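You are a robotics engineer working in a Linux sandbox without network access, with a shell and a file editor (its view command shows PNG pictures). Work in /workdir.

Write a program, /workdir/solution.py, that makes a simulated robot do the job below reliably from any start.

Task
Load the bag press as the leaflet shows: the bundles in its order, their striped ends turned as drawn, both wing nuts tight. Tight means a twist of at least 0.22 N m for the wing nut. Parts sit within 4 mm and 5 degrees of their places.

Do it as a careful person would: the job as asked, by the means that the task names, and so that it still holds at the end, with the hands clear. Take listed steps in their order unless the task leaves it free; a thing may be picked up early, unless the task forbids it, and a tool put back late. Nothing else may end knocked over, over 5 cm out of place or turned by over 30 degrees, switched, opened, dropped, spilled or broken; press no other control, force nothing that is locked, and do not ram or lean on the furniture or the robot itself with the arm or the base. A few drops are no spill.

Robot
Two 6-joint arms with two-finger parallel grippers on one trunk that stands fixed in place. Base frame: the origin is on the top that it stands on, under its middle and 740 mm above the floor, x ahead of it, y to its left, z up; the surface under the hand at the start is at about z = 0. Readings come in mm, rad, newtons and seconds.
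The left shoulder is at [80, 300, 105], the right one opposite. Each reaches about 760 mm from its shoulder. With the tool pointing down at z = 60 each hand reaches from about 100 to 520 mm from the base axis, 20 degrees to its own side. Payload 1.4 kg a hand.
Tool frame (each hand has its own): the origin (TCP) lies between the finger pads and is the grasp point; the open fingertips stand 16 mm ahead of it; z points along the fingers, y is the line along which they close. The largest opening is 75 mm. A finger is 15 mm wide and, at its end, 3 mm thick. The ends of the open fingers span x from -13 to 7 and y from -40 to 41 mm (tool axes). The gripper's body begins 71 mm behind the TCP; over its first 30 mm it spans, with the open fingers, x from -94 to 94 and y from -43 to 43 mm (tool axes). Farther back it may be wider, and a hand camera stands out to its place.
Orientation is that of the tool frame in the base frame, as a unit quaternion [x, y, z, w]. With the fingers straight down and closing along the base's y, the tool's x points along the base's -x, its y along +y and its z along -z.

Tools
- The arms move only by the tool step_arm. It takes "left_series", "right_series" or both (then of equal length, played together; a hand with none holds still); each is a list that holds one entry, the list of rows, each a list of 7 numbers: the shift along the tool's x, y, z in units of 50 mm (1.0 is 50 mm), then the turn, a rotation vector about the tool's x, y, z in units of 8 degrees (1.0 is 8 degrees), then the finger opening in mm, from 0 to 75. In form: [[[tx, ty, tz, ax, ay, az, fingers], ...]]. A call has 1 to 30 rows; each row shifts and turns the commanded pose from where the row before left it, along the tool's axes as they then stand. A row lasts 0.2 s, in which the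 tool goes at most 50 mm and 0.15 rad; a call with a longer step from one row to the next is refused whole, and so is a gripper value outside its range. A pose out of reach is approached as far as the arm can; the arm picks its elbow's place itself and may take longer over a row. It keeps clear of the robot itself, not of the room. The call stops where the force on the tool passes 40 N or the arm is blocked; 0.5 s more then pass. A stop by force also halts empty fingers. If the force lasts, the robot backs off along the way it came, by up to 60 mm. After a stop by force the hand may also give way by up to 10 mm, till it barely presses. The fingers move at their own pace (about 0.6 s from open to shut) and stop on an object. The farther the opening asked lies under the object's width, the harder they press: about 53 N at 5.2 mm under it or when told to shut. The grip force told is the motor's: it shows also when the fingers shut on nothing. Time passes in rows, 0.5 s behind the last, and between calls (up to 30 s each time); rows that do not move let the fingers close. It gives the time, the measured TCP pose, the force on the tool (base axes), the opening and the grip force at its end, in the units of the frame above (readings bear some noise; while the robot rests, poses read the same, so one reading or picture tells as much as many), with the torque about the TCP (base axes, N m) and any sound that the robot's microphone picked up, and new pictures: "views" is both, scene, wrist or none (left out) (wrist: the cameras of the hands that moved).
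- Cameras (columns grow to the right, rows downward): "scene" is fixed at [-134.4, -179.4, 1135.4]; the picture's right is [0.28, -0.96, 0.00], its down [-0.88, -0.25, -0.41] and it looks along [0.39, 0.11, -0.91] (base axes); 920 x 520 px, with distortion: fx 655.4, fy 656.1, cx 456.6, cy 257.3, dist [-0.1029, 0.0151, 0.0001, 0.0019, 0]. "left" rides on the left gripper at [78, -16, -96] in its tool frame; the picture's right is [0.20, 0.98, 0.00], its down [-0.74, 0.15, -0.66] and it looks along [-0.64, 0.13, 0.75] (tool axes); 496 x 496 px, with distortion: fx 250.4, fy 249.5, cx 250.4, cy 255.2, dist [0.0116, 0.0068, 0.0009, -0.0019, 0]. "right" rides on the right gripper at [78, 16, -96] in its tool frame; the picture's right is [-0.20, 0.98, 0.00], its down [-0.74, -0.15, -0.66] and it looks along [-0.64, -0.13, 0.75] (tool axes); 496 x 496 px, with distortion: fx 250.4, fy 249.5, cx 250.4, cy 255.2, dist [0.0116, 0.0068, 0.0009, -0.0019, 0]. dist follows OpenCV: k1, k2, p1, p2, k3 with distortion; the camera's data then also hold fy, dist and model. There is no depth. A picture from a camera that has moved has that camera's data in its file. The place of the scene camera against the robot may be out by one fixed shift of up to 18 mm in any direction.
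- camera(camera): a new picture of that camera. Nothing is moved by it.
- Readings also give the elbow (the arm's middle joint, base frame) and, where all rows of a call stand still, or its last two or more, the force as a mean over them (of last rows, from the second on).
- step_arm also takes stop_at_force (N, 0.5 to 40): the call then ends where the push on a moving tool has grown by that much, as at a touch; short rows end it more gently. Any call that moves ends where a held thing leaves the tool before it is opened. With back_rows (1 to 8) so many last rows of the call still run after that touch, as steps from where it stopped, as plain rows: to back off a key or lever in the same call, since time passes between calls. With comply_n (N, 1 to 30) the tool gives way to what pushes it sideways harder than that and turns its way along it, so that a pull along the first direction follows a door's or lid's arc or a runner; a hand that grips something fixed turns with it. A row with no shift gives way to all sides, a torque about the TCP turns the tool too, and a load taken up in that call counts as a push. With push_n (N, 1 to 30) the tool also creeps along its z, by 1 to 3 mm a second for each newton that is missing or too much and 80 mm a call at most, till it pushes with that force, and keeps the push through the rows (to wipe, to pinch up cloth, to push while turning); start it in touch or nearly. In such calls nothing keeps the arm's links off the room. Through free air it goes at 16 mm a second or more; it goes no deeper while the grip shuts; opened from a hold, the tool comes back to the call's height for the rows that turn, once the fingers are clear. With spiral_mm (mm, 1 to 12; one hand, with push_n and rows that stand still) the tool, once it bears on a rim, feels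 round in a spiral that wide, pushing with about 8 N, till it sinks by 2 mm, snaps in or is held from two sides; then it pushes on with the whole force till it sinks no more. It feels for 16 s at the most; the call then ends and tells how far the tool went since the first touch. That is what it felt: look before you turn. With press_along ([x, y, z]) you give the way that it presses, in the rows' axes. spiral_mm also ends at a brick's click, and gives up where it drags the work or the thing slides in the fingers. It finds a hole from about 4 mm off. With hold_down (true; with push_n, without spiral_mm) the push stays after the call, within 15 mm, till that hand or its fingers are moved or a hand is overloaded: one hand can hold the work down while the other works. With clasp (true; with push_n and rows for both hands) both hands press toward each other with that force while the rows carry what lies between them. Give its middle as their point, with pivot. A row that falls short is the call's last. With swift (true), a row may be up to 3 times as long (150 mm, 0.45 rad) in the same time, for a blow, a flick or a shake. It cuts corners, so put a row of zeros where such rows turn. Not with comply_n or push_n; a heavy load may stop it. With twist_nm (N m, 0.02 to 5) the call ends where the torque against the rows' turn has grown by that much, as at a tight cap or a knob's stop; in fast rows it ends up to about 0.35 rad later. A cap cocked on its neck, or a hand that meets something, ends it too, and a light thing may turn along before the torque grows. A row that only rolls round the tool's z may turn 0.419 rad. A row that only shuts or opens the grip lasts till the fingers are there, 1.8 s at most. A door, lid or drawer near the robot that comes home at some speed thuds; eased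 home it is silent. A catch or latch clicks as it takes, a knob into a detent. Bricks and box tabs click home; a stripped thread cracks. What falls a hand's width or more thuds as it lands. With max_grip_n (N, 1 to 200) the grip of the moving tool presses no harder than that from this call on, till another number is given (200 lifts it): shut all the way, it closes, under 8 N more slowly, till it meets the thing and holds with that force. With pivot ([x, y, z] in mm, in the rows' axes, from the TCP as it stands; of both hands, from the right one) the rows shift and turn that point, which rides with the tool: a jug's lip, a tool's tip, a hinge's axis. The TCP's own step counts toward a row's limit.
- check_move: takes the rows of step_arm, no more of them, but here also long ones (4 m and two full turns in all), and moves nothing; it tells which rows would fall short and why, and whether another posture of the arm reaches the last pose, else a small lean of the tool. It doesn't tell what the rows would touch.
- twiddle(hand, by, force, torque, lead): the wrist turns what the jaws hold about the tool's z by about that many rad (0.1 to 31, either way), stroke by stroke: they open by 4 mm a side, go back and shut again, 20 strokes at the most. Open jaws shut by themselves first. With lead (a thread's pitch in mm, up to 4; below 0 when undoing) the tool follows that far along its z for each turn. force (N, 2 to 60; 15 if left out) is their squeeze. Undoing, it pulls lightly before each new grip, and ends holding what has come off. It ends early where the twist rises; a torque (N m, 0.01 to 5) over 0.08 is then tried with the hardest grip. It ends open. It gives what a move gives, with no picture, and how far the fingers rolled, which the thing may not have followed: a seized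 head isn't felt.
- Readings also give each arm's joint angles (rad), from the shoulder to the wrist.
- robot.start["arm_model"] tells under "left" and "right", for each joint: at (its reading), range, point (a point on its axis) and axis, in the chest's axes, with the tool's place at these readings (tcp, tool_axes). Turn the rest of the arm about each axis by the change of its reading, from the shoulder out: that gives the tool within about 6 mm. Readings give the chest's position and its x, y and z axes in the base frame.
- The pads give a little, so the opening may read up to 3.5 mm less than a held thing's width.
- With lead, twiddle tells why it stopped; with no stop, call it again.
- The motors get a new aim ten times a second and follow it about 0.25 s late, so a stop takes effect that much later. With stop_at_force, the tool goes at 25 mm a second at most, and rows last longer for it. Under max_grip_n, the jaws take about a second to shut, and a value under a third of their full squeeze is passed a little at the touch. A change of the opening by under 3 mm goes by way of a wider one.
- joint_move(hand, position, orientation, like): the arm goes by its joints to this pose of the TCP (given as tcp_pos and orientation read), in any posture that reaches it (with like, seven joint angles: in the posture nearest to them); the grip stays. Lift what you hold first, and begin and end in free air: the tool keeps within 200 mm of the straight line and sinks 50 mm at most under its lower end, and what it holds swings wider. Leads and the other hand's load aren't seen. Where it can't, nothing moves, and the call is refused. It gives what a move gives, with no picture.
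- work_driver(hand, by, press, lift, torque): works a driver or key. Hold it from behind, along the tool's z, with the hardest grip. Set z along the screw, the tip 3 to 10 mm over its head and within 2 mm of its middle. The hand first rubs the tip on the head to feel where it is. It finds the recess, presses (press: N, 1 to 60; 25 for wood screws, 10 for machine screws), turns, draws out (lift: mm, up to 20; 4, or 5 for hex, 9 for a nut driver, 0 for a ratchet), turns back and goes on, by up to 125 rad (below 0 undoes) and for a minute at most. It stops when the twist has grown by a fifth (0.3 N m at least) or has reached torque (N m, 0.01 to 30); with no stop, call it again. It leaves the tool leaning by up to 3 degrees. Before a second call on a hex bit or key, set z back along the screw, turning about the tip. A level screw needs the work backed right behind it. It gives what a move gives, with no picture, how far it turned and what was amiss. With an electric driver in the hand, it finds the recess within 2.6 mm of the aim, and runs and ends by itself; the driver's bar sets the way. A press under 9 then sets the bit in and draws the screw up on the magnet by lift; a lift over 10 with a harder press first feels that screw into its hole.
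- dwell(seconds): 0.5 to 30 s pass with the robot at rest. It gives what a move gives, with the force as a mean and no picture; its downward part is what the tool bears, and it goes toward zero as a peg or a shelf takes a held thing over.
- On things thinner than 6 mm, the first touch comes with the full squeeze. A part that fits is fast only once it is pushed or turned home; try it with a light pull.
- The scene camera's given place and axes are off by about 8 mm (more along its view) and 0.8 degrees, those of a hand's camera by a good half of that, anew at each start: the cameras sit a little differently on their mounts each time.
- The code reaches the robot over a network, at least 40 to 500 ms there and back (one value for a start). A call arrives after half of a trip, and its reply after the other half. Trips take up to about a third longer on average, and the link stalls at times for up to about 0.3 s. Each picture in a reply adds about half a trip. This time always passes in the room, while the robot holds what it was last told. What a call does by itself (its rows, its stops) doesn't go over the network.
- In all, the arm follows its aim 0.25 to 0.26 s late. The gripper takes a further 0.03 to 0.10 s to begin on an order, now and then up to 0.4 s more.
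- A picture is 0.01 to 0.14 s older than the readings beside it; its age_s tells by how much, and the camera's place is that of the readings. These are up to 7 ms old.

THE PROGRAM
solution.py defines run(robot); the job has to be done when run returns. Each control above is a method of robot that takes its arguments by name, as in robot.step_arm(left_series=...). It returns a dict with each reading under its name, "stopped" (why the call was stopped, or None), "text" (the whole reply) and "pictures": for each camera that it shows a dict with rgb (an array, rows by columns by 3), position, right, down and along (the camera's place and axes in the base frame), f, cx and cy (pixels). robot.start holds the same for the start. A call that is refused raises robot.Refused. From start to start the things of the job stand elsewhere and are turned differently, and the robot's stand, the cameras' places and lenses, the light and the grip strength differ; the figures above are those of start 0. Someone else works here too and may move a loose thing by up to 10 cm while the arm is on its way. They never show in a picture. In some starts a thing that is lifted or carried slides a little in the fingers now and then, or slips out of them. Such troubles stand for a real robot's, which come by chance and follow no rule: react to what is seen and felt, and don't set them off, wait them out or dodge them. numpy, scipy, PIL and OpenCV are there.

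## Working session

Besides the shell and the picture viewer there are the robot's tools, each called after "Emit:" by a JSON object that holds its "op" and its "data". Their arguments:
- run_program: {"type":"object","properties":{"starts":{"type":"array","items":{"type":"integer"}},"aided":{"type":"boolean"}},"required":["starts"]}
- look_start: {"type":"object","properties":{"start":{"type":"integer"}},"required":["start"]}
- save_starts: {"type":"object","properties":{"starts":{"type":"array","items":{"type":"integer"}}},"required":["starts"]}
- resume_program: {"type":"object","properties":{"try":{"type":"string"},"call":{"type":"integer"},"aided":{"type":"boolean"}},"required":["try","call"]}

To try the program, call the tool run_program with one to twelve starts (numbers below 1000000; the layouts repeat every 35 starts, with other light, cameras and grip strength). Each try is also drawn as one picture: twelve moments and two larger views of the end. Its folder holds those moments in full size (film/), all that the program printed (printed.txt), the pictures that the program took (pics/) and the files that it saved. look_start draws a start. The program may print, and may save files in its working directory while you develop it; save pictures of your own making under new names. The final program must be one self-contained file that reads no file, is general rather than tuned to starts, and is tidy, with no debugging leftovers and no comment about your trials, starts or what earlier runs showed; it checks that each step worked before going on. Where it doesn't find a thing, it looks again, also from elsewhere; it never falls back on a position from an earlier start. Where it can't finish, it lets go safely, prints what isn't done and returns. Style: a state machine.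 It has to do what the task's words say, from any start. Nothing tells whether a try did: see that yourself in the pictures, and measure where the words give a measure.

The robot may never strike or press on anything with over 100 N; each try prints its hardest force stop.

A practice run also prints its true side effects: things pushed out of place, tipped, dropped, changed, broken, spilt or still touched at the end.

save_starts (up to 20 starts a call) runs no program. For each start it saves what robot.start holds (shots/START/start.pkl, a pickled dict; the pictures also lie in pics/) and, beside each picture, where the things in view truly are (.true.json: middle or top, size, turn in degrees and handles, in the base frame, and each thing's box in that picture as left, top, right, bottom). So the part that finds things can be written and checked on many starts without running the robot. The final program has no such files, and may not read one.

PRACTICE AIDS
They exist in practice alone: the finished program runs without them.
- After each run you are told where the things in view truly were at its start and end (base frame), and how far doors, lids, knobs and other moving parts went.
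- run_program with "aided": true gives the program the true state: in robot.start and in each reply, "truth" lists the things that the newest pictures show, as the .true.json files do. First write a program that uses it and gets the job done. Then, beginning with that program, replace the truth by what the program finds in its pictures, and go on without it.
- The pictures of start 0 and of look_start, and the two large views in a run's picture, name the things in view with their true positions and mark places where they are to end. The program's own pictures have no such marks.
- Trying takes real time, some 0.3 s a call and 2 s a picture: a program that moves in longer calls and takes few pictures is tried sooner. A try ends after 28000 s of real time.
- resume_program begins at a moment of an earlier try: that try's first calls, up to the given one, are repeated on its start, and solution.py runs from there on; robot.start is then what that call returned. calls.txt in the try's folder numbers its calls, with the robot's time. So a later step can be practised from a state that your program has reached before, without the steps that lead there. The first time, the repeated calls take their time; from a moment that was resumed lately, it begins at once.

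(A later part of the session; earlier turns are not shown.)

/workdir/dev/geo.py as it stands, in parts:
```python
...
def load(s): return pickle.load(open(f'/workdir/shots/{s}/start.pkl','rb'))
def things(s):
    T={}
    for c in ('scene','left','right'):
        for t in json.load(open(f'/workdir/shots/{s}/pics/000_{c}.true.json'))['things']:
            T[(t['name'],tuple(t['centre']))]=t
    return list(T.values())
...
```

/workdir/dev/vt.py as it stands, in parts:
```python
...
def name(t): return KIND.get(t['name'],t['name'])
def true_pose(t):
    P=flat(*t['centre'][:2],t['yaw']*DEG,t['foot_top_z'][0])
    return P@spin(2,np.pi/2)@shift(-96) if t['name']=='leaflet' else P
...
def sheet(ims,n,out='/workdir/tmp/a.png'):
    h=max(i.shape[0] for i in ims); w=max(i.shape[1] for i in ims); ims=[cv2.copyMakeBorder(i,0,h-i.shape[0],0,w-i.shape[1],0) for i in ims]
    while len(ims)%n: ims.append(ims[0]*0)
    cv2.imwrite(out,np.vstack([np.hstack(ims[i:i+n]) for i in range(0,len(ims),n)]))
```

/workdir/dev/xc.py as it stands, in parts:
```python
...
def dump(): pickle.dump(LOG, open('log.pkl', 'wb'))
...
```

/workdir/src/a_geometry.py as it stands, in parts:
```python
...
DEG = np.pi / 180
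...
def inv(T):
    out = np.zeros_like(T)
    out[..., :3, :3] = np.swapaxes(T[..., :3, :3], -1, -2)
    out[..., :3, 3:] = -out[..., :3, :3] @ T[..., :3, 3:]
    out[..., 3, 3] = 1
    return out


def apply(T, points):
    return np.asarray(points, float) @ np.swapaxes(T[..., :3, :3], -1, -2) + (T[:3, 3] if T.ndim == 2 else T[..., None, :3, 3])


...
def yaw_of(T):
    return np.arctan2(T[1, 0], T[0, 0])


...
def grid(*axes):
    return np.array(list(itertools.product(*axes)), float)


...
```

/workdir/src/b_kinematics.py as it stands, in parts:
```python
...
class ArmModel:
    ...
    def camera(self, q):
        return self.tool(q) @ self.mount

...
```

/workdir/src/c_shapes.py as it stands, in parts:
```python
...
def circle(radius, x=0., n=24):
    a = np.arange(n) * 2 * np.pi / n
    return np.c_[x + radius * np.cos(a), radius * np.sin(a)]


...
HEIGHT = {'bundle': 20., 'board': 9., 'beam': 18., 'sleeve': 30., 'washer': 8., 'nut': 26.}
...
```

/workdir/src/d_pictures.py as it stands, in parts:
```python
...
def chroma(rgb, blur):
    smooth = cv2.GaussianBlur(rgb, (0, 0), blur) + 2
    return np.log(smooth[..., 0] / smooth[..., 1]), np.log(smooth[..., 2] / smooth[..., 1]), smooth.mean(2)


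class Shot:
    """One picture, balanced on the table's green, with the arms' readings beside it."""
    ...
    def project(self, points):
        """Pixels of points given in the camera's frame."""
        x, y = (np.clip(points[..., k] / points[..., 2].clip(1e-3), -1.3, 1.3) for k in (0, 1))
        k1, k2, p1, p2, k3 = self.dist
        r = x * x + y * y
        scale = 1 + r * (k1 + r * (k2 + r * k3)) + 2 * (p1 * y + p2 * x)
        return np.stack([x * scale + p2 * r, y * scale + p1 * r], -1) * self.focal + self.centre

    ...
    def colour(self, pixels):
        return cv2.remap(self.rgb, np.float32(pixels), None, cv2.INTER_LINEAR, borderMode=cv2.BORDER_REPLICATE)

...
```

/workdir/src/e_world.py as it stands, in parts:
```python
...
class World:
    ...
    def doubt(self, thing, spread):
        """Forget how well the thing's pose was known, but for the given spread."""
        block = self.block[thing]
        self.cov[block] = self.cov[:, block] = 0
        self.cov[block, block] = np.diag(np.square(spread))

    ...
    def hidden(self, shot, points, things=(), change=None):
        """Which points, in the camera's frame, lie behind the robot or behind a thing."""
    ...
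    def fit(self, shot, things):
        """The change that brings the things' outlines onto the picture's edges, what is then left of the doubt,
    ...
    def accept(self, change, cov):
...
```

```bash
cd /workdir && cat src/f_planning.py; cat dev/vt.py dev/t_scene.py dev/geo.py dev/build.py
```

```text
from e_world import *
# ------------------------------------------------------------------------------------------
# Planning: which hand takes a part how, and along which way.
# ------------------------------------------------------------------------------------------

ROOMY, LOOSE_JOINT, USABLE = 14., 0.14, 0.2
HOVER, ENTRY, SPARE = 55., ROD_TOP + 6, 15.
TIP_HEIGHT = {'bundle': 5., 'board': 2., 'beam': 4., 'sleeve': 12., 'washer': 1.8, 'nut': 2.5}
ANY_TURN, HALF_TURN = np.arange(-180, 180, 10) * DEG, np.array([0, np.pi])
SAME_TURNS = {'bundle': np.zeros(1), 'board': HALF_TURN, 'beam': HALF_TURN,
              'sleeve': ANY_TURN, 'washer': ANY_TURN, 'nut': HALF_TURN}
PARKED = {'left': np.array([1.1, -0.3, 1.75, 1.3, 0., 0.]), 'right': np.array([-1.1, -0.3, 1.75, 1.3, 0., 0.])}


def other(side):
    return SIDES[side == 'left']


def grasp(tip_height, tilt, offset=0.):
    """The tool in a part's frame, facing along x, with the fingertips tip_height over the part's underside."""
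    height = tip_height + 16 * np.cos(tilt) + np.maximum(7 * np.sin(tilt), -6 * np.sin(tilt))
    return aim(np.stack([offset - 13 * np.sin(tilt) + np.cos(tilt), 0 * tilt, height], -1), 0., tilt)


def grasps(kind):
    """The ways to hold a part, and what speaks against each."""
    if LENGTH[kind] < 100:
        turn, tilt = grid([0, -12, 12, -22, 22, 90, 82, 98] if kind == 'nut' else [0], np.arange(-20, 48, 4)).T * DEG
        crosswise = turn > 1
        return (spin(2, turn) @ grasp(TIP_HEIGHT[kind] + 4 * crosswise, tilt),
                0.6 * abs(tilt - 12 * DEG) + abs(wrap(turn, np.pi / 2)) + 0.5 * crosswise)
    turn, tilt, offset = grid(HALF_TURN[:2 if kind == 'bundle' else 1], np.arange(-24, 44, 4) * DEG, np.arange(-45, 62, 5)).T
    return spin(2, turn) @ grasp(TIP_HEIGHT[kind], tilt, offset), 0.3 * abs(tilt) + abs(offset) / 200


def span(kind, hold):
    """How wide the part is between the fingers."""
    return np.where((kind == 'nut') & (abs(hold[..., 0, 1]) > 0.7), LENGTH[kind], WIDTH[kind])


def upward(height):
    return shift(z=np.linspace(0, height, int(height / 35) + 2))


class Space:
    """The room that one arm has while the other is parked."""

    def __init__(self, models, side, things):
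        self.side, self.model = side, models[side]
        parked = body_of(other(side), models[other(side)].frames(PARKED[other(side)]), 75.)
        self.obstacles = [(None, *item) for item in TRUNK + parked] + [(thing, *item) for thing in things for item in thing.bulk()]
        self.middles = np.array([apply(T, solid.middle) for _, T, solid in self.obstacles])
        self.radii = np.array([solid.radius for _, _, solid in self.obstacles])

    def clearance(self, q, opening, load=None, support=None):
        """The least gap at each posture.  load is (kind, pose in the tool frame).
        support, if given, names what the fingertips may come close to from above, besides the table."""
        frames = self.model.frames(q)
        body = body_of(self.side, frames, opening)
        tips = [solid for _, solid in FINGER_BULK[:2]] if support is not None else []
        if load:
            body += [(frames[-1] @ load[1], solid) for solid in BULK[load[0]]]
        gaps = np.full(len(q), 2 * ROOMY)
        for i, (T, solid) in enumerate(body):
            excuse = ROOMY if solid in tips else 0.
            gaps = np.minimum(gaps, apply(T, solid.corners)[..., 2].min(1) + excuse)
            apart = norm(apply(T, solid.middle[None]) - self.middles).min(0) - self.radii - solid.radius
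            for k in np.flatnonzero(apart < 2 * ROOMY):
                thing, U, obstacle = self.obstacles[k]
                if thing:
                    beneath = excuse and thing in support
                    gaps = np.minimum(gaps, separation(T, solid, U, obstacle, 2 * ROOMY) + (excuse if beneath else 0.))
                elif i > 0 or norm(U[:3, 3] - FOOT[self.side][:3, 3]) > 1:
                    gaps = np.minimum(gaps, separation(T, solid, U, obstacle, 2 * ROOMY + 2) - 2)
            if i > 2:
                gaps = np.minimum(gaps, separation(T, solid, frames[0], LINK_BULK[0], 2 * ROOMY))
        return gaps

    def rate(self, tools, way, opening, support=()):
        """How well the arm reaches each tool pose along the shifts of way: from 0 (not at all) to 1."""
        q = self.model.joints(way[:, None] @ tools.reshape(-1, 4, 4))
        opening = np.broadcast_to(opening, tools.shape[:-2]).ravel()
        quality = np.minimum(slack(q).min(0) / LOOSE_JOINT, 1)
        for postures in q:
            live = quality > USABLE
            if live.any():
                quality[live] = np.minimum(quality[live], self.clearance(postures[live], opening[live], support=support) / ROOMY)
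        return np.where(quality > USABLE, quality, 0).reshape(tools.shape[:-2])

    def route(self, start, goal, opening, load=None):
        """Postures that lead from start to goal without touching anything, or None."""
        ends = self.clearance(np.array([start, goal]), opening, load)
        rng = np.random.default_rng(0)
        nodes, known = np.array([start, goal]), {}

        def free(i, j):
            if (i, j) not in known:
                q = np.linspace(nodes[i], nodes[j], int(sweep(nodes[j] - nodes[i]) / 14) + 2)
                wanted = np.min([ends[k] - 1 + sweep(q - nodes[k]) / 12 for k in (0, 1)], 0).clip(max=ROOMY)
                known[i, j] = (self.clearance(q, opening, load) >= wanted).all()
            return known[i, j]

        for spread in (0., 0.15, 0.3, 0.5):
            share = rng.uniform(-0.3, 1.3, (120 if spread else 0, 1)).clip(0, 1)
            extra = start + (goal - start) * share + spread * rng.normal([0, -0.7, -0.7, 0, 0, 0], 1, (len(share), 6))
            extra = extra[slack(extra) > 0.05]
            if len(extra):
                nodes = np.vstack([nodes, extra[self.clearance(extra, opening, load) >= 2 * ROOMY - 1]])
            cost = sweep(nodes[:, None] - nodes) + 60
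            for _ in range(60):
                for edge in (edge for edge in known if not known[edge]):
                    cost[edge] = np.inf
                before, path = dijkstra(cost, indices=0, return_predecessors=True)[1], [1]
                while path[0] > 0:
                    path.insert(0, before[path[0]])
                if path[0] < 0:
                    break
                if all(free(i, j) for i, j in zip(path, path[1:])):
                    return nodes[path[1:]]
        return None


class Carry:
    """One part's journey: by which hand, held how, to which pose, and in along which shifts of that pose."""

    def __init__(self, side, hold, goal, way, final):
        self.side, self.hold, self.goal, self.way, self.final = side, hold, goal, way, final


def way_in(kind, goal, roll):
    """Shifts of goal that lead up to over the rods.  Near their tops the part may roll about its length."""
    rise = ENTRY - goal[2, 3]
    heights = np.r_[np.linspace(0, max(rise - 48, 0), 4), np.linspace(max(rise - 48, 0), rise, 5)[1:]]
    rolls = roll * np.clip(1 - (rise - heights) / (6 * abs(roll) / DEG + 1), 0, 1)
    return goal @ shift(z=heights) @ spin(0, rolls) @ inv(goal)


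def ways_to_seat(space, kind, seat, holds, support):
    """For each hold: its quality at the seat, with the best turn of the part there and the best way in."""
    goals = seat @ spin(2, ANY_TURN if kind == 'nut' else SAME_TURNS[kind])
    best = [(0., None, None)] * len(holds)
    for roll in np.array([0, 4, -4, 7, -7, 10, -10] if LENGTH[kind] > 100 else [0]) * DEG:
        way = way_in(kind, seat, roll)
        quality = space.rate(goals[:, None] @ holds, way, span(kind, holds) + SPARE, support) * (1 - 3.5 * abs(roll))
        if kind == 'nut':
            quality = np.minimum(quality, 0.25 + 0.75 * np.min([np.roll(quality, k, 0) for k in range(8)], 0))
        merit = quality + 0.01 * sum(np.roll(quality, k, 0) for k in range(-3, 4)) * (quality > 0)
        best = [max(old, (quality[i, k], goals[i], way), key=lambda item: item[0])
                for k, (old, i) in enumerate(zip(best, merit.argmax(0)))]
        if quality.max() > 0.6:
            break
    return best


def ways_to_take(space, kind, places, holds):
    """The quality of each hold on a part at each of places, and the turn of the part's frame that gives it."""
    turns = spin(2, SAME_TURNS[kind][::3 if len(places) > 1 and LENGTH[kind] < 50 else 1])
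    quality = space.rate((places[:, None] @ turns)[:, :, None] @ holds, shift(z=[0, HOVER]), span(kind, holds) + SPARE)
    merit = quality + 0.01 * sum(np.roll(quality, k, 1) for k in range(-3, 4)) * (quality > 0)
    return quality.max(1), turns[merit.argmax(1)]


def free_spots(space, kind, is_bare):
    """Poses on the bare table where a part has room all round."""
    yaws = np.arange(0, 360 if kind == 'bundle' else 180 if LENGTH[kind] > 50 else 1, 20) * DEG
    spots = flat(*grid(np.arange(110, 540, 35), np.arange(-560, 561, 35), yaws).T)
    cover = grid(np.linspace(-1, 1, 9) * (LENGTH[kind] / 2 + 12), np.array([-1, 0, 1]) * (WIDTH[kind] / 2 + 15), [0])
    spots = spots[is_bare(apply(spots, cover)).all(1)]
    for _, U, obstacle in space.obstacles:
        spots = spots[separation(spots, BULK[kind][0], U, obstacle, 21) > 20]
    return spots


def plan_carry(models, things, part, seat, is_bare):
    """The best carry that brings the part to its seat, or else to a spot from where it can go there; or None."""
    rest = [thing for thing in things if thing is not part]
    holds, faults = grasps(part.kind)
    spaces = {side: Space(models, side, rest) for side in SIDES}
    takes, puts, options = [], [], []
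    for side, space in spaces.items():
        (at_start,), (turns,) = ways_to_take(space, part.kind, part.pose[None], holds)
        at_seat = ways_to_seat(space, part.kind, seat, holds, [thing for thing in rest if thing.fitted])
        for hold, fault, take, turn, (put, goal, way) in zip(holds, faults, at_start, turns, at_seat):
            if take:
                takes.append((take - 0.3 * fault, side, turn @ hold))
            if put:
                puts.append((put - 0.3 * fault, side, hold))
            if take and put:
                options.append((min(take, put) + 0.3 * put - 0.3 * fault, Carry(side, turn @ hold, goal @ inv(turn), way, True)))
    if takes and puts and max([score for score, _ in options], default=0) < 0.5 * max(score for score, _, _ in puts):
        options += detours(spaces, part, takes, puts, is_bare)
    return max(options, key=lambda option: option[0])[1] if options else None


def detours(spaces, part, takes, puts, is_bare):
    """Carries to a spot on the table, by one of takes, from where one of puts reaches the seat."""
    def best_few(items):
        items = sorted(items, key=lambda item: -item[0])
        return [item for side in SIDES for facing in (-1, 1)
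                for item in [item for item in items if item[1] == side and item[2][0, 0] * facing >= 0][:2]]

    spots = free_spots(spaces['left'], part.kind, is_bare)
    onward = np.zeros(len(spots))
    for score, side, hold in best_few(puts) if len(spots) else []:
        onward = np.maximum(onward, ways_to_take(spaces[side], part.kind, spots, hold[None])[0][:, 0] * score)
    spots, onward, options = spots[onward > 0], onward[onward > 0], []
    for score, side, hold in best_few(takes) if len(spots) else []:
        (quality, turns) = (array[:, 0] for array in ways_to_take(spaces[side], part.kind, spots, hold[None]))
        merit = quality * onward * score - norm(spots[:, :2, 3] - part.pose[:2, 3]) / 5000
        k = np.where(quality > 0, merit, -1).argmax()
        if quality[k]:
            options.append((0.5 * merit[k], Carry(side, hold, spots[k] @ turns[k], upward(HOVER), False)))
    return options


import sys; sys.path[:0]=['/workdir/src','/workdir/dev']
from e_world import *
import pickle,time,json,geo
np.set_printoptions(precision=2,suppress=True,linewidth=200)
KIND={'press board':'board','top beam':'beam','spacer sleeve':'sleeve','thick washer':'washer','wing nut':'nut','blotting paper ream':'ream'}
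def name(t): return KIND.get(t['name'],t['name'])
def true_pose(t):
    P=flat(*t['centre'][:2],t['yaw']*DEG,t['foot_top_z'][0])
    return P@spin(2,np.pi/2)@shift(-96) if t['name']=='leaflet' else P
def nearest(th,truth):
    c=[true_pose(t) for t in truth if name(t)==str(th)]
    if not c: return None
    P=min(c,key=lambda P:norm(P[:3,3]-th.pose[:3,3])); per={'bundle':2*np.pi,'leaflet':2*np.pi,'sleeve':1e-9,'washer':1e-9}.get(th.kind,np.pi)
    return np.r_[th.pose[:3,3]-P[:3,3],np.degrees(wrap(yaw_of(th.pose)-yaw_of(P),per))]
PAL={1<<k:c for k,c in enumerate([(0,90,0),(220,220,220),(100,200,230),(30,70,130),(0,120,255),(200,0,130),(200,130,255),(0,255,255),(30,30,30)])}
def labels(shot):
    lut=np.zeros((1024,3),np.uint8)
    for k,c in PAL.items(): lut[k]=c
    return lut[shot.tones]
def overlay(w,shot,sc=1,things=None):
    im=cv2.resize((255*(np.clip(shot.rgb[...,::-1],0,255)/255)**.8).astype(np.uint8),None,fx=sc,fy=sc,interpolation=cv2.INTER_CUBIC)
    th=[t for t in things or w.things if t.pose is not None]
    if th:
        z=np.zeros(len(w.cov)); o,p,a,t=w.outlines(shot,th,z); uv=shot.project(apply(w.in_view(shot,th,z)[o],p[:,None])[:,0])
        for u in uv: cv2.circle(im,tuple((((u+.5)*sc-.5)*8).round().astype(int).tolist()),5,(0,0,255),-1,cv2.LINE_AA,3)
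    return im
def sheet(ims,n,out='/workdir/tmp/a.png'):
    h=max(i.shape[0] for i in ims); w=max(i.shape[1] for i in ims); ims=[cv2.copyMakeBorder(i,0,h-i.shape[0],0,w-i.shape[1],0) for i in ims]
    while len(ims)%n: ims.append(ims[0]*0)
    cv2.imwrite(out,np.vstack([np.hstack(ims[i:i+n]) for i in range(0,len(ims),n)]))
from vt import *
ims=[]
for s in map(int,sys.argv[1:]):
    r=pickle.load(open(f'/workdir/shots/{s}/start.pkl','rb')); sh=Shot(r,'scene'); w=World(); t0=time.time(); o=[]; tr=geo.things(s)
    for th in w.things:
        if w.find(sh,th):
            e=nearest(th,tr); o.append(f'{str(th)[:3]}:'+('' if e is None or norm(e[:2])<40 and abs(e[3])<12 else 'BAD')+'%.1f'%th.note.found)
        else: o.append(f'{str(th)[:3]}:--')
    print(s,' '.join(o),'%.1fs'%(time.time()-t0)); ims.append(overlay(w,sh))
sheet(ims[:4],2)
import numpy as np, cv2, pickle, json
from scipy.spatial.transform import Rotation as Rot
def load(s): return pickle.load(open(f'/workdir/shots/{s}/start.pkl','rb'))
def things(s):
    T={}
    for c in ('scene','left','right'):
        for t in json.load(open(f'/workdir/shots/{s}/pics/000_{c}.true.json'))['things']:
            T[(t['name'],tuple(t['centre']))]=t
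    return list(T.values())
def camR(p): return np.array([p['right'],p['down'],p['along']],float).T
def proj(p,X,R=None,t=None):
    R=camR(p) if R is None else R; t=np.array(p['position'],float) if t is None else t
    Y=(np.asarray(X,float)-t)@R
    x=Y[...,0]/Y[...,2]; y=Y[...,1]/Y[...,2]; k1,k2,p1,p2,k3=p['dist']; r=x*x+y*y
    d=1+k1*r+k2*r*r+k3*r**3
    return np.stack([p['f']*(x*d+2*p1*x*y+p2*(r+2*x*x))+p['cx'],p['fy']*(y*d+p1*(r+2*y*y)+2*p2*x*y)+p['cy']],-1)
def topview(p,z=0,x0=-100,x1=750,y0=-850,y1=800,s=4):
    X,Y=np.meshgrid(np.arange(x1,x0,-s),np.arange(y1,y0,-s),indexing='ij')
    uv=proj(p,np.stack([X,Y,np.full_like(X,z)],-1)).astype(np.float32)
    return cv2.remap(p['rgb'],uv[...,0],uv[...,1],cv2.INTER_LINEAR)
import sys,re
out=[]
for f in sys.argv[2:]:
    out.append(''.join(l for l in open(f) if not re.match(r'from [a-z]_\w+ import',l)))
open(sys.argv[1],'w').write(''.join(out))
```

```bash
cd /workdir && export OMP_NUM_THREADS=1 && python dev/t_scene.py 0 3 4 6; python -c "
import sys; sys.path[:0]=['dev']
import geo
for t in geo.things(0): print(t)
" | cut -c1-260
```

```text
0 pre:0.7 lea:-- rea:BAD0.6 ora:BAD0.6 pur:BAD0.5 pin:0.9 boa:1.0 boa:-- bea:0.9 sle:BAD0.8 sle:-- was:1.0 was:1.0 nut:0.7 nut:0.8 2.0s
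3 pre:-- lea:BAD0.5 rea:BAD0.4 ora:0.8 pur:0.9 pin:BAD0.8 boa:1.0 boa:0.8 bea:BAD1.0 sle:BAD0.6 sle:BAD0.5 was:1.0 was:BAD0.5 nut:0.5 nut:-- 2.1s
4 pre:-- lea:-- rea:BAD0.4 ora:BAD0.4 pur:1.0 pin:0.9 boa:0.8 boa:0.8 bea:BAD0.5 sle:BAD0.5 sle:-- was:1.0 was:-- nut:0.6 nut:0.8 2.2s
6 pre:-- lea:-- rea:-- ora:BAD0.5 pur:0.9 pin:0.9 boa:1.0 boa:1.0 bea:1.0 sle:BAD0.7 sle:0.8 was:1.0 was:BAD0.5 nut:0.8 nut:0.8 1.9s
{'name': 'orange bundle', 'centre': [385.0, 299.0, 10.0], 'size': [180.0, 52.0, 20.0], 'yaw': -3.0, 'tilt': 0, 'foot_top_z': [0.0, 20.0]}
{'name': 'press board', 'centre': [247.0, -235.0, 5.0], 'size': [270.0, 54.0, 9.0], 'yaw': -179.0, 'tilt': 0, 'foot_top_z': [0.0, 9.0], 'box': [285, -3, 376, 131]}
{'name': 'purple bundle', 'centre': [289.0, 188.0, 10.0], 'size': [180.0, 52.0, 20.0], 'yaw': 12.0, 'tilt': 0, 'foot_top_z': [0.0, 20.0]}
{'name': 'press board', 'centre': [413.0, -356.0, 5.0], 'size': [270.0, 54.0, 9.0], 'yaw': 6.0, 'tilt': 0, 'foot_top_z': [0.0, 9.0], 'box': [73, -5, 267, 289]}
{'name': 'pink bundle', 'centre': [268.0, 394.0, 10.0], 'size': [180.0, 52.0, 20.0], 'yaw': -168.0, 'tilt': 0, 'foot_top_z': [0.0, 20.0]}
{'name': 'top beam', 'centre': [298.0, -488.0, 9.0], 'size': [280.0, 54.0, 18.0], 'yaw': -162.0, 'tilt': 0, 'foot_top_z': [0.0, 18.0], 'box': [-15, 28, 149, 235]}
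{'name': 'spacer sleeve', 'centre': [421.0, -54.0, 15.0], 'size': [22.0, 22.0, 30.0], 'yaw': 66.0, 'tilt': 0, 'foot_top_z': [0.0, 30.0]}
{'name': 'spacer sleeve', 'centre': [412.0, 217.0, 15.0], 'size': [22.0, 22.0, 30.0], 'yaw': -18.0, 'tilt': 0, 'foot_top_z': [0.0, 30.0]}
{'name': 'thick washer', 'centre': [97.0, -145.0, 4.0], 'size': [34.0, 34.0, 8.0], 'yaw': -83.0, 'tilt': 0, 'foot_top_z': [0.0, 8.0]}
{'name': 'thick washer', 'centre': [175.0, 31.0, 4.0], 'size': [34.0, 34.0, 8.0], 'yaw': 167.0, 'tilt': 0, 'foot_top_z': [0.0, 8.0]}
{'name': 'wing nut', 'centre': [211.0, 96.0, 13.0], 'size': [54.0, 21.0, 26.0], 'yaw': -10.0, 'tilt': 0, 'foot_top_z': [0.0, 26.0]}
{'name': 'wing nut', 'centre': [243.0, -143.0, 13.0], 'size': [54.0, 21.0, 26.0], 'yaw': 100.0, 'tilt': 0, 'foot_top_z': [0.0, 26.0]}
{'name': 'blotting paper ream', 'centre': [650.0, 440.0, 15.0], 'size': [300.0, 200.0, 30.0], 'yaw': -88.0, 'tilt': 0, 'foot_top_z': [0.0, 30.0]}
{'name': 'leaflet', 'centre': [595.0, -1.0, 133.0], 'size': [420.0, 193.0, 265.0], 'yaw': -99.0, 'tilt': 0, 'foot_top_z': [0.0, 265.0], 'box': [342, 200, 516, 521]}
```

View /workdir/tmp/a.png

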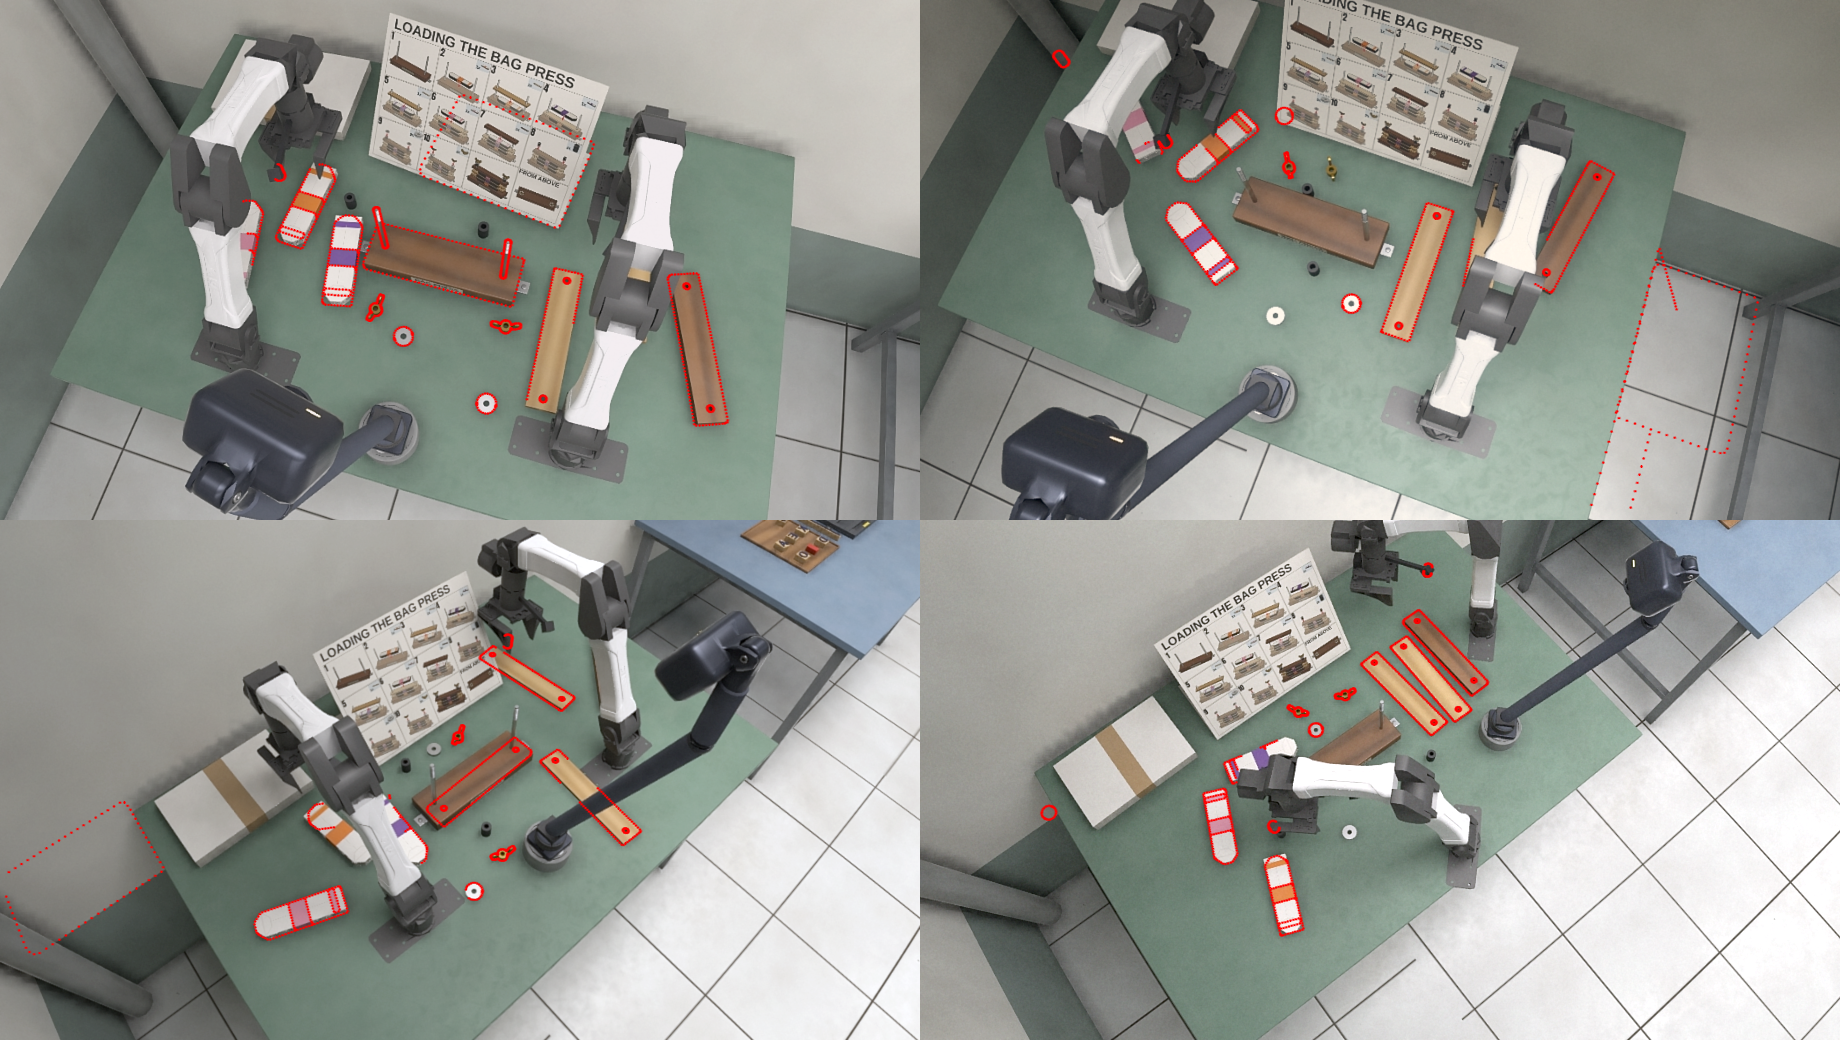

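```bash
cd /workdir && export OMP_NUM_THREADS=1 && cat > dev/t_col.py <<'E'
from vt import *
def truth_world(tr):
    w=World(); left=list(tr)
    for th in w.things:
        c=[t for t in left if name(t)==str(th)]
        if c and th.kind!='leaflet': th.pose=true_pose(c[0]); left.remove(c[0]); w.doubt(th,[.5,.5,.03,1e-4,1e-4,.01])
    return w
if __name__=='__main__':
  S={}
  for s in range(40):
    r=pickle.load(open(f'/workdir/shots/{s}/start.pkl','rb')); sh=Shot(r,'scene'); w=truth_world(geo.things(s))
    th=[t for t in w.things if t.pose is not None and t.kind in('board','beam','washer','nut','bundle')]
    ch,cov,res=w.fit(sh,th); w.accept(ch,cov)
    red,blue,light=chroma(sh.rgb,.8); back=inv(w.camera(sh))
    def add(k,P):
        X=apply(back,P); X=X[~w.hidden(sh,X)]
        if len(X):
            u=(sh.project(X)+.5).astype(int); S.setdefault(k,[]).append(np.c_[red[u[:,1],u[:,0]],blue[u[:,1],u[:,0]],light[u[:,1],u[:,0]],np.full(len(u),s)])
    for t in w.things:
        if t.pose is None: continue
        if t.kind=='bundle':
            add(t.colour,apply(t.pose,grid([-10,0,10],[-18,0,18],[20.5]))); add(t.colour+'S',apply(t.pose,grid([71],[-15,0,15],[20.5]))); add('white',apply(t.pose,grid([-60,-35,35,50],[-18,0,18],[20.5])))
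        if t.kind in('board','beam'): add(t.kind,apply(t.pose,grid(range(-100,101,25),[-20,0,20],[HEIGHT[t.kind]+.5])))
        if t.kind=='washer': add('washer',apply(t.pose,np.c_[circle(11,n=8),[8.5]*8]))
        if t.kind=='sleeve': add('sleeveT',apply(t.pose,np.c_[circle(7,n=8),[30.5]*8])); 
        if t.kind=='sleeve':
            X=apply(back@t.pose,[[0,0,12],[0,0,8]]); 
            if not w.hidden(sh,apply(back@t.pose,[[0,0,31]])).any():
                u=(sh.project(X)+.5).astype(int); S.setdefault('sleeve',[]).append(np.c_[red[u[:,1],u[:,0]],blue[u[:,1],u[:,0]],light[u[:,1],u[:,0]],np.full(len(u),s)])
        if t.kind=='nut': add('nut',apply(t.pose,[[-18,0,26],[18,0,26],[0,7,13.5],[0,-7,13.5]]))
        if t.kind=='ream': add('ream',apply(t.pose,grid([-120,-80,80,120],[-60,0,60],[30.5]))); add('reamband',apply(t.pose,grid([0],[-60,0,60],[30.5])))
    add('table',np.c_[grid(range(100,500,30),range(-500,501,50)),np.full(14*21,.5)])
  S={k:np.vstack(v) for k,v in S.items()}; pickle.dump(S,open('/workdir/tmp/col.pkl','wb'))
  for k,v in S.items(): print(f'{k:9}',len(v),*[np.percentile(v[:,i],[5,25,50,75,95]).round(2 if i<2 else 0) for i in range(3)])
E
python dev/t_col.py
```

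```text
ream      260 [0.   0.02 0.02 0.03 0.04] [-0.05 -0.04 -0.03 -0.02 -0.01] [125. 154. 164. 177. 195.]
orange    244 [0.5  0.57 0.59 0.61 0.63] [-0.86 -0.79 -0.74 -0.69 -0.57] [ 96. 107. 115. 126. 142.]
orangeS   80 [0.5  0.54 0.56 0.59 0.61] [-0.93 -0.85 -0.76 -0.72 -0.62] [ 90. 105. 114. 128. 141.]
white     1051 [0.01 0.02 0.03 0.03 0.04] [-0.04 -0.03 -0.02 -0.01  0.01] [164. 186. 206. 220. 250.]
purple    307 [0.29 0.32 0.34 0.36 0.39] [0.52 0.57 0.6  0.63 0.67] [ 92. 101. 108. 116. 133.]
purpleS   94 [0.29 0.34 0.36 0.38 0.41] [0.52 0.57 0.62 0.65 0.69] [ 95. 102. 107. 119. 132.]
board     1680 [0.18 0.2  0.21 0.23 0.26] [-0.42 -0.39 -0.37 -0.35 -0.31] [115. 134. 147. 158. 174.]
beam      687 [0.23 0.28 0.3  0.33 0.37] [-0.37 -0.31 -0.28 -0.24 -0.19] [ 81.  96. 104. 114. 126.]
sleeveT   606 [-0.09 -0.06 -0.03 -0.02  0.01] [-0.07 -0.03 -0.02  0.    0.02] [38. 48. 56. 66. 83.]
sleeve    152 [-0.08 -0.04 -0.02 -0.01  0.01] [-0.1  -0.03 -0.01  0.01  0.02] [25. 37. 50. 58. 77.]
washer    591 [-0.02 -0.01  0.    0.01  0.03] [-0.03 -0.01  0.01  0.02  0.06] [113. 151. 199. 236. 270.]
nut       303 [0.03 0.09 0.14 0.18 0.21] [-0.77 -0.67 -0.58 -0.47 -0.36] [ 60.  77.  91. 112. 173.]
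table     6955 [-0.21 -0.19 -0.18 -0.15  0.29] [-0.26 -0.14 -0.13 -0.12 -0.09] [ 69.  87. 101. 115. 138.]
pink      224 [0.36 0.43 0.45 0.46 0.47] [0.13 0.14 0.15 0.16 0.16] [121. 131. 141. 157. 169.]
pinkS     77 [0.37 0.4  0.42 0.44 0.46] [0.12 0.13 0.14 0.15 0.16] [125. 137. 154. 169. 182.]
reamband  67 [0.18 0.2  0.21 0.22 0.23] [-0.34 -0.32 -0.31 -0.3  -0.28] [ 70.  90.  97. 105. 115.]
```

```bash
cd /workdir && export OMP_NUM_THREADS=1 && cat > dev/t_col2.py <<'E'
from t_col import *
for s in (0,1,3,12):
  S={}
  log=pickle.load(open(f'/workdir/runs/005_start{s}/log.pkl','rb')); gt=pickle.load(open(f'/workdir/runs/005_start{s}/gt.pkl','rb'))
  if s==0: print(type(gt),len(gt),len(log),str(gt[0] if isinstance(gt,list) else list(gt.items())[0])[:600]); break
E
python dev/t_col2.py; sed -n 1,85p dev/gt.py | tail -30; cat dev/x5.py | head -5; cat dev/ex3.py; cat dev/ex2.py
```

```text
def draw(S,T,objs,G,sc=1):
    im=cv2.resize(np.clip(S.rgb,0,255).astype(np.uint8)[...,::-1],None,fx=sc,fy=sc,interpolation=cv2.INTER_CUBIC)
    for name,O in objs:
        M=inv(T)@O
        for P,D,a,b in model(name,inv(M)[:3,3],G):
            Y=apply(M,P)
            for u in S.project(Y[Y[:,2]>20]): cv2.circle(im,tuple(((u+.5)*sc-.5).round().astype(int).tolist()),1,(0,0,255),-1)
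    return im
def loadrun(path):
    L=pickle.load(open(path+'/log.pkl','rb')); th={}
    for _,_,r in L:
        for t in r.get('truth') or []: th[(t['name'],tuple(t['centre']))]=t
    objs=[(t['name'],flat(*t['centre'][:2],np.radians(t['yaw']))) for t in th.values() if t['name'] not in('leaflet','blotting paper ream')]
    V=[(sd,Shot(r['pictures'][sd]),own(sd,r[sd+'_joint angles']),r) for sd,_,r in L if sd in r['pictures']]
    sc=[Shot(r['pictures']['scene']) for sd,_,r in L if 'scene' in r['pictures']][0]
    # press from scene
    n,cc,st,ce=cv2.connectedComponentsWithStats((sc.label==3).astype(np.uint8)); best=None
    for i in range(1,n):
        if st[i,4]<1500: continue
        v,u=np.nonzero(cc==i); d=sc.rays(np.c_[u,v])@sc.T[:3,:3].T; X=sc.T[:3,3]+d*((20-sc.T[2,3])/d[:,2:3])
        if abs(X[:,1].mean())<150 and X[:,0].mean()<450: best=X.mean(0)
    objs.append(('press',flat(best[0],best[1],np.pi/2)))
    return objs,V,sc
if __name__=='__main__':
    objs,V,sc=loadrun(sys.argv[1]); ims=[]; out=[]
    for sd,S,q,r in V:
        T=coarse(S,S.read,objs); T,n,m=fitcam(S,T,objs[:-1],G); out.append((T,n,m))
        E=inv(S.read)@T; print(sd[0],n,round(m,2),T[:3,3]-S.read[:3,3],np.degrees(rotvec(T[:3,:3]@S.read[:3,:3].T)),end=' | ' if len(out)%2 else '\n'); ims.append(draw(S,T,objs,G)[:380])
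    pickle.dump(out,open(sys.argv[1]+'/gt0.pkl','wb'))
    cv2.imwrite('/workdir/tmp/a.png',np.vstack([np.hstack([ims[j] for j in js]) for js in ((2,5,9),(25,30,35))]))
KIND={'press board':'board','top beam':'beam','spacer sleeve':'sleeve','thick washer':'washer','wing nut':'nut','press':'press'}
def run(robot):
    A = {s: Arm(robot, s, CAL[s]) for s in SIDES}; models = {s: A[s].model for s in SIDES}
    things = [Thing(KIND.get(n, 'bundle'), flat(*p), None if n in KIND else n.split()[0]) for n, p in OBJS]
    press = things[-1]; press.pose = flat(330.1, -.1, np.pi / 2); things.append(Thing('leaflet', flat(595, -1, -9 * DEG) @ shift(-96)))
def run(robot):
    L, R = Arm(robot, 'left'), Arm(robot, 'right')
    L.line(down(330, 300, 160, 0, 5)); R.line(down(380, -300, 230, 0, 25))
    L.go(down(200, 130, 150, 0, 0))
    R.go(down(215, -80, 290, 90, 50), hold=1, views='both')
    for yaw, w in ((0, 20), (-90, 75), (-90, 21), (-90,0), (-150, 75), (60,75)):
        L.go(down(200, 130, 150, yaw, 0), w=w, hold=4); R.rows([R.cmd], views='wrist')
    L.go(down(200, 130, 150, 0, 0), w=75)
    R.go(down(205, 10, 230, 90, 40), hold=1, views='wrist')
    for yaw, w in ((0, 20), (-90, 75), (-90, 21)):
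        L.go(down(200, 130, 150, yaw, 0), w=w, hold=4); R.rows([R.cmd], views='wrist')
    dump()
def look(A, target, z, yaw, tilt, side=0):
    # TCP at height z such that target appears 22 deg from the tool axis
    R = rz(np.radians(yaw)) @ ry(-np.radians(tilt)) @ rx(np.radians(side)) @ DOWN
    d = R @ [-np.sin(.3), 0, np.cos(.3)]; c = R @ [78, 0, -96]
    k = (target[2] - z - c[2]) / d[2]
    return pose(R, np.array(target) - k * d - c)
def run(robot):
    L, R = Arm(robot, 'left'), Arm(robot, 'right')
    rng = np.random.default_rng(1)
    up = lambda A: A.line(down(380, A.base[1], 230, 0, 25))
    up(L); up(R)
    L.go(down(150, 520, 200, 60, 15)); R.go(down(150, -520, 200, -60, 15), views='scene')
    for A, sg in ((L, 1), (R, -1)):
        n = 0
        while n < 22:
            tg = [rng.uniform(200, 350), sg * rng.uniform(-50, 350), 0]
            T = look(A, tg, rng.uniform(205, 260), np.degrees(np.arctan2(tg[1] - A.base[1], tg[0] - 60)) + rng.uniform(-100, 100), rng.uniform(-15, 30), rng.uniform(-25, 25))
            q = ik(A.base, T)
            if q is None or (q < LO + .05).any() or (q > HI - .05).any() or T[0, 3] > 400 or T[0, 3] < 170: continue
            A.go(T, hold=1, views='wrist'); n += 1
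        A.go(down(150, sg * 520, 200, sg * 60, 15))
    dump()Traceback (most recent call last):
  File "/workdir/dev/t_col2.py", line 5, in <module>
    if s==0: print(type(gt),len(gt),len(log),str(gt[0] if isinstance(gt,list) else list(gt.items())[0])[:600]); break
                                                                                        ^^^^^^^^
AttributeError: 'tuple' object has no attribute 'items'
```

```bash
cd /workdir && export OMP_NUM_THREADS=1 && grep -n "gt.pkl" dev/*.py | cut -c1-250; python -c "
import pickle
g=pickle.load(open('runs/005_start0/gt.pkl','rb')); print([(type(x).__name__,len(x)) for x in g]); print([n for n,_ in g[1]]); print(g[0][0])"
```

```text
dev/ba.py:40:    pickle.dump((objs,Ts,g),open(path+'/gt.pkl','wb'))
dev/errm.py:10:    _,V,sc=loadrun(path); objs,Ts,g=pickle.load(open(path+'/gt.pkl','rb'))
dev/errm2.py:13:    _,V,sc=loadrun(path); objs,Ts,g=pickle.load(open(path+'/gt.pkl','rb'))
dev/hand.py:4:_,V,sc=loadrun(path); objs,Ts,g=pickle.load(open(path+'/gt.pkl','rb')); PM={}
dev/t_col2.py:4:  log=pickle.load(open(f'/workdir/runs/005_start{s}/log.pkl','rb')); gt=pickle.load(open(f'/workdir/runs/005_start{s}/gt.pkl','rb'))
[('list', 13), ('list', 44), ('dict', 8)]Traceback (most recent call last):
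  File "<string>", line 3, in <module>
    g=pickle.load(open('runs/005_start0/gt.pkl','rb')); print([(type(x).__name__,len(x)) for x in g]); print([n for n,_ in g[1]]); print(g[0][0])
                                                                                                                    ^^^
ValueError: too many values to unpack (expected 2)
```

```bash
cd /workdir && export OMP_NUM_THREADS=1 && cat > dev/t_col2.py <<'E'
from t_col import *
def load5(s):
    log=pickle.load(open(f'/workdir/runs/005_start{s}/log.pkl','rb')); objs,Ts,g=pickle.load(open(f'/workdir/runs/005_start{s}/gt.pkl','rb'))
    V=[(sd,r) for sd,_,r in log if sd in r['pictures']]; sc=[r for sd,_,r in log if 'scene' in r['pictures']][0]
    return objs,Ts,V,sc
def fill(w,objs):
    left=[(KIND.get(n,n),P) for n,P in objs]
    for th in w.things:
        c=[k for k,(n,P) in enumerate(left) if n==str(th)]
        if c: th.pose=left.pop(c[0])[1]
if __name__=='__main__':
 for s in (0,1,3,12):
  S={}; objs,Ts,V,sc=load5(s); w=World(); fill(w,objs)
  for (sd,r),T in zip(V,Ts):
    sh=Shot(r,sd); w.camera=lambda shot,change=None:T
    red,blue,light=chroma(sh.rgb,.8); back=inv(T)
    def add(k,P):
        X=apply(back,P); X=X[~w.hidden(sh,X)&(sh.project(X)[:,1]<250)]
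        if len(X):
            u=(sh.project(X)+.5).astype(int); S.setdefault(k+sd[0],[]).append(np.c_[red[u[:,1],u[:,0]],blue[u[:,1],u[:,0]],light[u[:,1],u[:,0]]])
    for t in w.things:
        if t.pose is None: continue
        if t.kind=='bundle': add(t.colour,apply(t.pose,grid([-10,0,10],[-18,0,18],[20.5]))); add('white',apply(t.pose,grid([-60,-35,35,50],[-18,0,18],[20.5])))
        if t.kind in('board','beam'): add(t.kind,apply(t.pose,grid(range(-100,101,25),[-20,0,20],[HEIGHT[t.kind]+.5])))
        if t.kind=='press': add(t.kind,apply(t.pose,grid(range(-100,101,25),[-35,0,35],[30.5]))); add('pside',apply(t.pose,grid([-130,-100,100,130],[-45.5,45.5],[15])))
        if t.kind=='washer': add('washer',apply(t.pose,np.c_[circle(11,n=8),[8.5]*8]))
        if t.kind=='sleeve': add('sleeve',apply(t.pose,np.r_[np.c_[circle(8,n=8),[30.5]*8],np.c_[circle(11.5,n=8),[15]*8]])); 
        if t.kind=='nut': add('nut',apply(t.pose,[[-18,3,16],[18,3,16],[-18,-3,16],[18,-3,16],[0,7,13.5],[0,-7,13.5]]))
  pickle.dump({k:np.vstack(v) for k,v in S.items()},open(f'/workdir/tmp/col{s}.pkl','wb'))
 A={}
 for s in (0,1,3,12):
  for k,v in pickle.load(open(f'/workdir/tmp/col{s}.pkl','rb')).items(): A.setdefault(k[:-1],[]).append(v)
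 for k,v in A.items():
    v=np.vstack(v); print(f'{k:9}',len(v),*[np.percentile(v[:,i],[3,25,50,75,97]).round(2 if i<2 else 0) for i in range(3)])
E
python dev/t_col2.py
```

```text
press     3848 [0.21 0.3  0.33 0.35 0.39] [-0.4  -0.35 -0.31 -0.27 -0.17] [ 61.  71.  78.  85. 100.]
purple    536 [0.21 0.32 0.36 0.38 0.41] [0.32 0.57 0.63 0.67 0.7 ] [ 81.  99. 105. 109. 132.]
white     1014 [-0.03  0.02  0.03  0.04  0.05] [-0.05 -0.03 -0.01  0.01  0.05] [130. 188. 205. 219. 240.]
sleeve    3046 [-0.19 -0.13 -0.07 -0.02  0.02] [-0.17 -0.1  -0.05 -0.    0.03] [19. 45. 55. 66. 88.]
washer    1795 [-0.03 -0.    0.01  0.02  0.03] [-0.06 -0.03 -0.01  0.01  0.06] [ 97. 125. 142. 188. 257.]
nut       956 [-0.08  0.03  0.1   0.21  0.26] [-1.32 -0.95 -0.8  -0.57 -0.2 ] [ 35.  47.  63.  83. 175.]
pside     505 [0.02 0.13 0.2  0.26 0.32] [-0.46 -0.38 -0.33 -0.27 -0.18] [30. 40. 46. 54. 80.]
board     4297 [0.1  0.2  0.21 0.23 0.26] [-0.43 -0.4  -0.37 -0.34 -0.29] [112. 131. 140. 151. 169.]
beam      471 [0.15 0.3  0.33 0.35 0.37] [-0.42 -0.36 -0.33 -0.3  -0.21] [ 71.  85.  92. 101. 113.]
orange    228 [0.3  0.54 0.57 0.6  0.64] [-0.93 -0.85 -0.77 -0.66 -0.31] [ 60. 107. 118. 123. 133.]
pink      59 [0.28 0.37 0.43 0.48 0.5 ] [0.06 0.12 0.15 0.16 0.17] [131. 143. 147. 161. 168.]
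```

```bash
cd /workdir && export OMP_NUM_THREADS=1 && cat > dev/t_leaf.py <<'E'
from t_col import *
ims=[]
for s in range(35):
    r=pickle.load(open(f'/workdir/shots/{s}/start.pkl','rb')); sh=Shot(r,'scene'); tr=geo.things(s); w=truth_world(tr)
    th=[t for t in w.things if t.pose is not None and t.kind in('board','beam','washer','nut','bundle')]
    ch,cov,res=w.fit(sh,th); w.accept(ch,cov)
    L=[t for t in tr if t['name']=='leaflet']
    if not L: print(s,'none'); continue
    P=true_pose(L[0]); print(s,P[:2,3].round(),round(yaw_of(P)/DEG),end=' | ')
    v,u=np.meshgrid(np.arange(310,70,-1.2),np.arange(-215,215,1.2),indexing='ij')
    X=apply(inv(w.camera(sh))@P,np.stack([v*.5,-u,v*.866],-1).reshape(-1,3))
    ims.append(np.clip(sh.colour(sh.project(X).reshape(*u.shape,2)),0,255).astype(np.uint8)[...,::-1])
sheet(ims,5)
E
python dev/t_leaf.py; ls runs/016*/pics | head -20
```

```text
0 [500.  14.] -9 | 1 [519.  96.] -5 | 2 [520.   6.] -1 | 3 [510.  -7.] -1 | 4 [405. -46.] 0 | 5 [507. -20.] 0 | 6 [549. -35.] -44 | 7 [559. -64.] -3 | 8 [556.  40.] -2 | 9 [554. -88.] -5 | 10 [503.  62.] -1 | 11 [559. 106.] 2 | 12 [558. -89.] 1 | 13 [ 565. -197.] 0 | 14 [557. -41.] 0 | 15 [561.   8.] 0 | 16 [568.  75.] -1 | 17 [560. -96.] 0 | 18 [ 553. -374.] 4 | 19 [513. -25.] -1 | 20 [557. 106.] 1 | 21 [ 524. -124.] 3 | 22 [556.  28.] 1 | 23 [539. 119.] -7 | 24 [516. -73.] -1 | 25 [553. 100.] 0 | 26 [566. -22.] 1 | 27 [563. -84.] -1 | 28 [563. 127.] -2 | 29 [511.  70.] -1 | 30 [557.  18.] -3 | 31 [561.   8.] 0 | 32 [562. -21.] 0 | 33 [ 527. -300.] 5 | 34 [533. -74.] -1 | 000_left.json
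000_left.png
000_right.json
000_right.png
000_scene.json
000_scene.png
003_right.json
003_right.png
004_right.json
004_right.png
006_right.json
006_right.png
009_left.json
009_left.png
010_left.json
010_left.png
```

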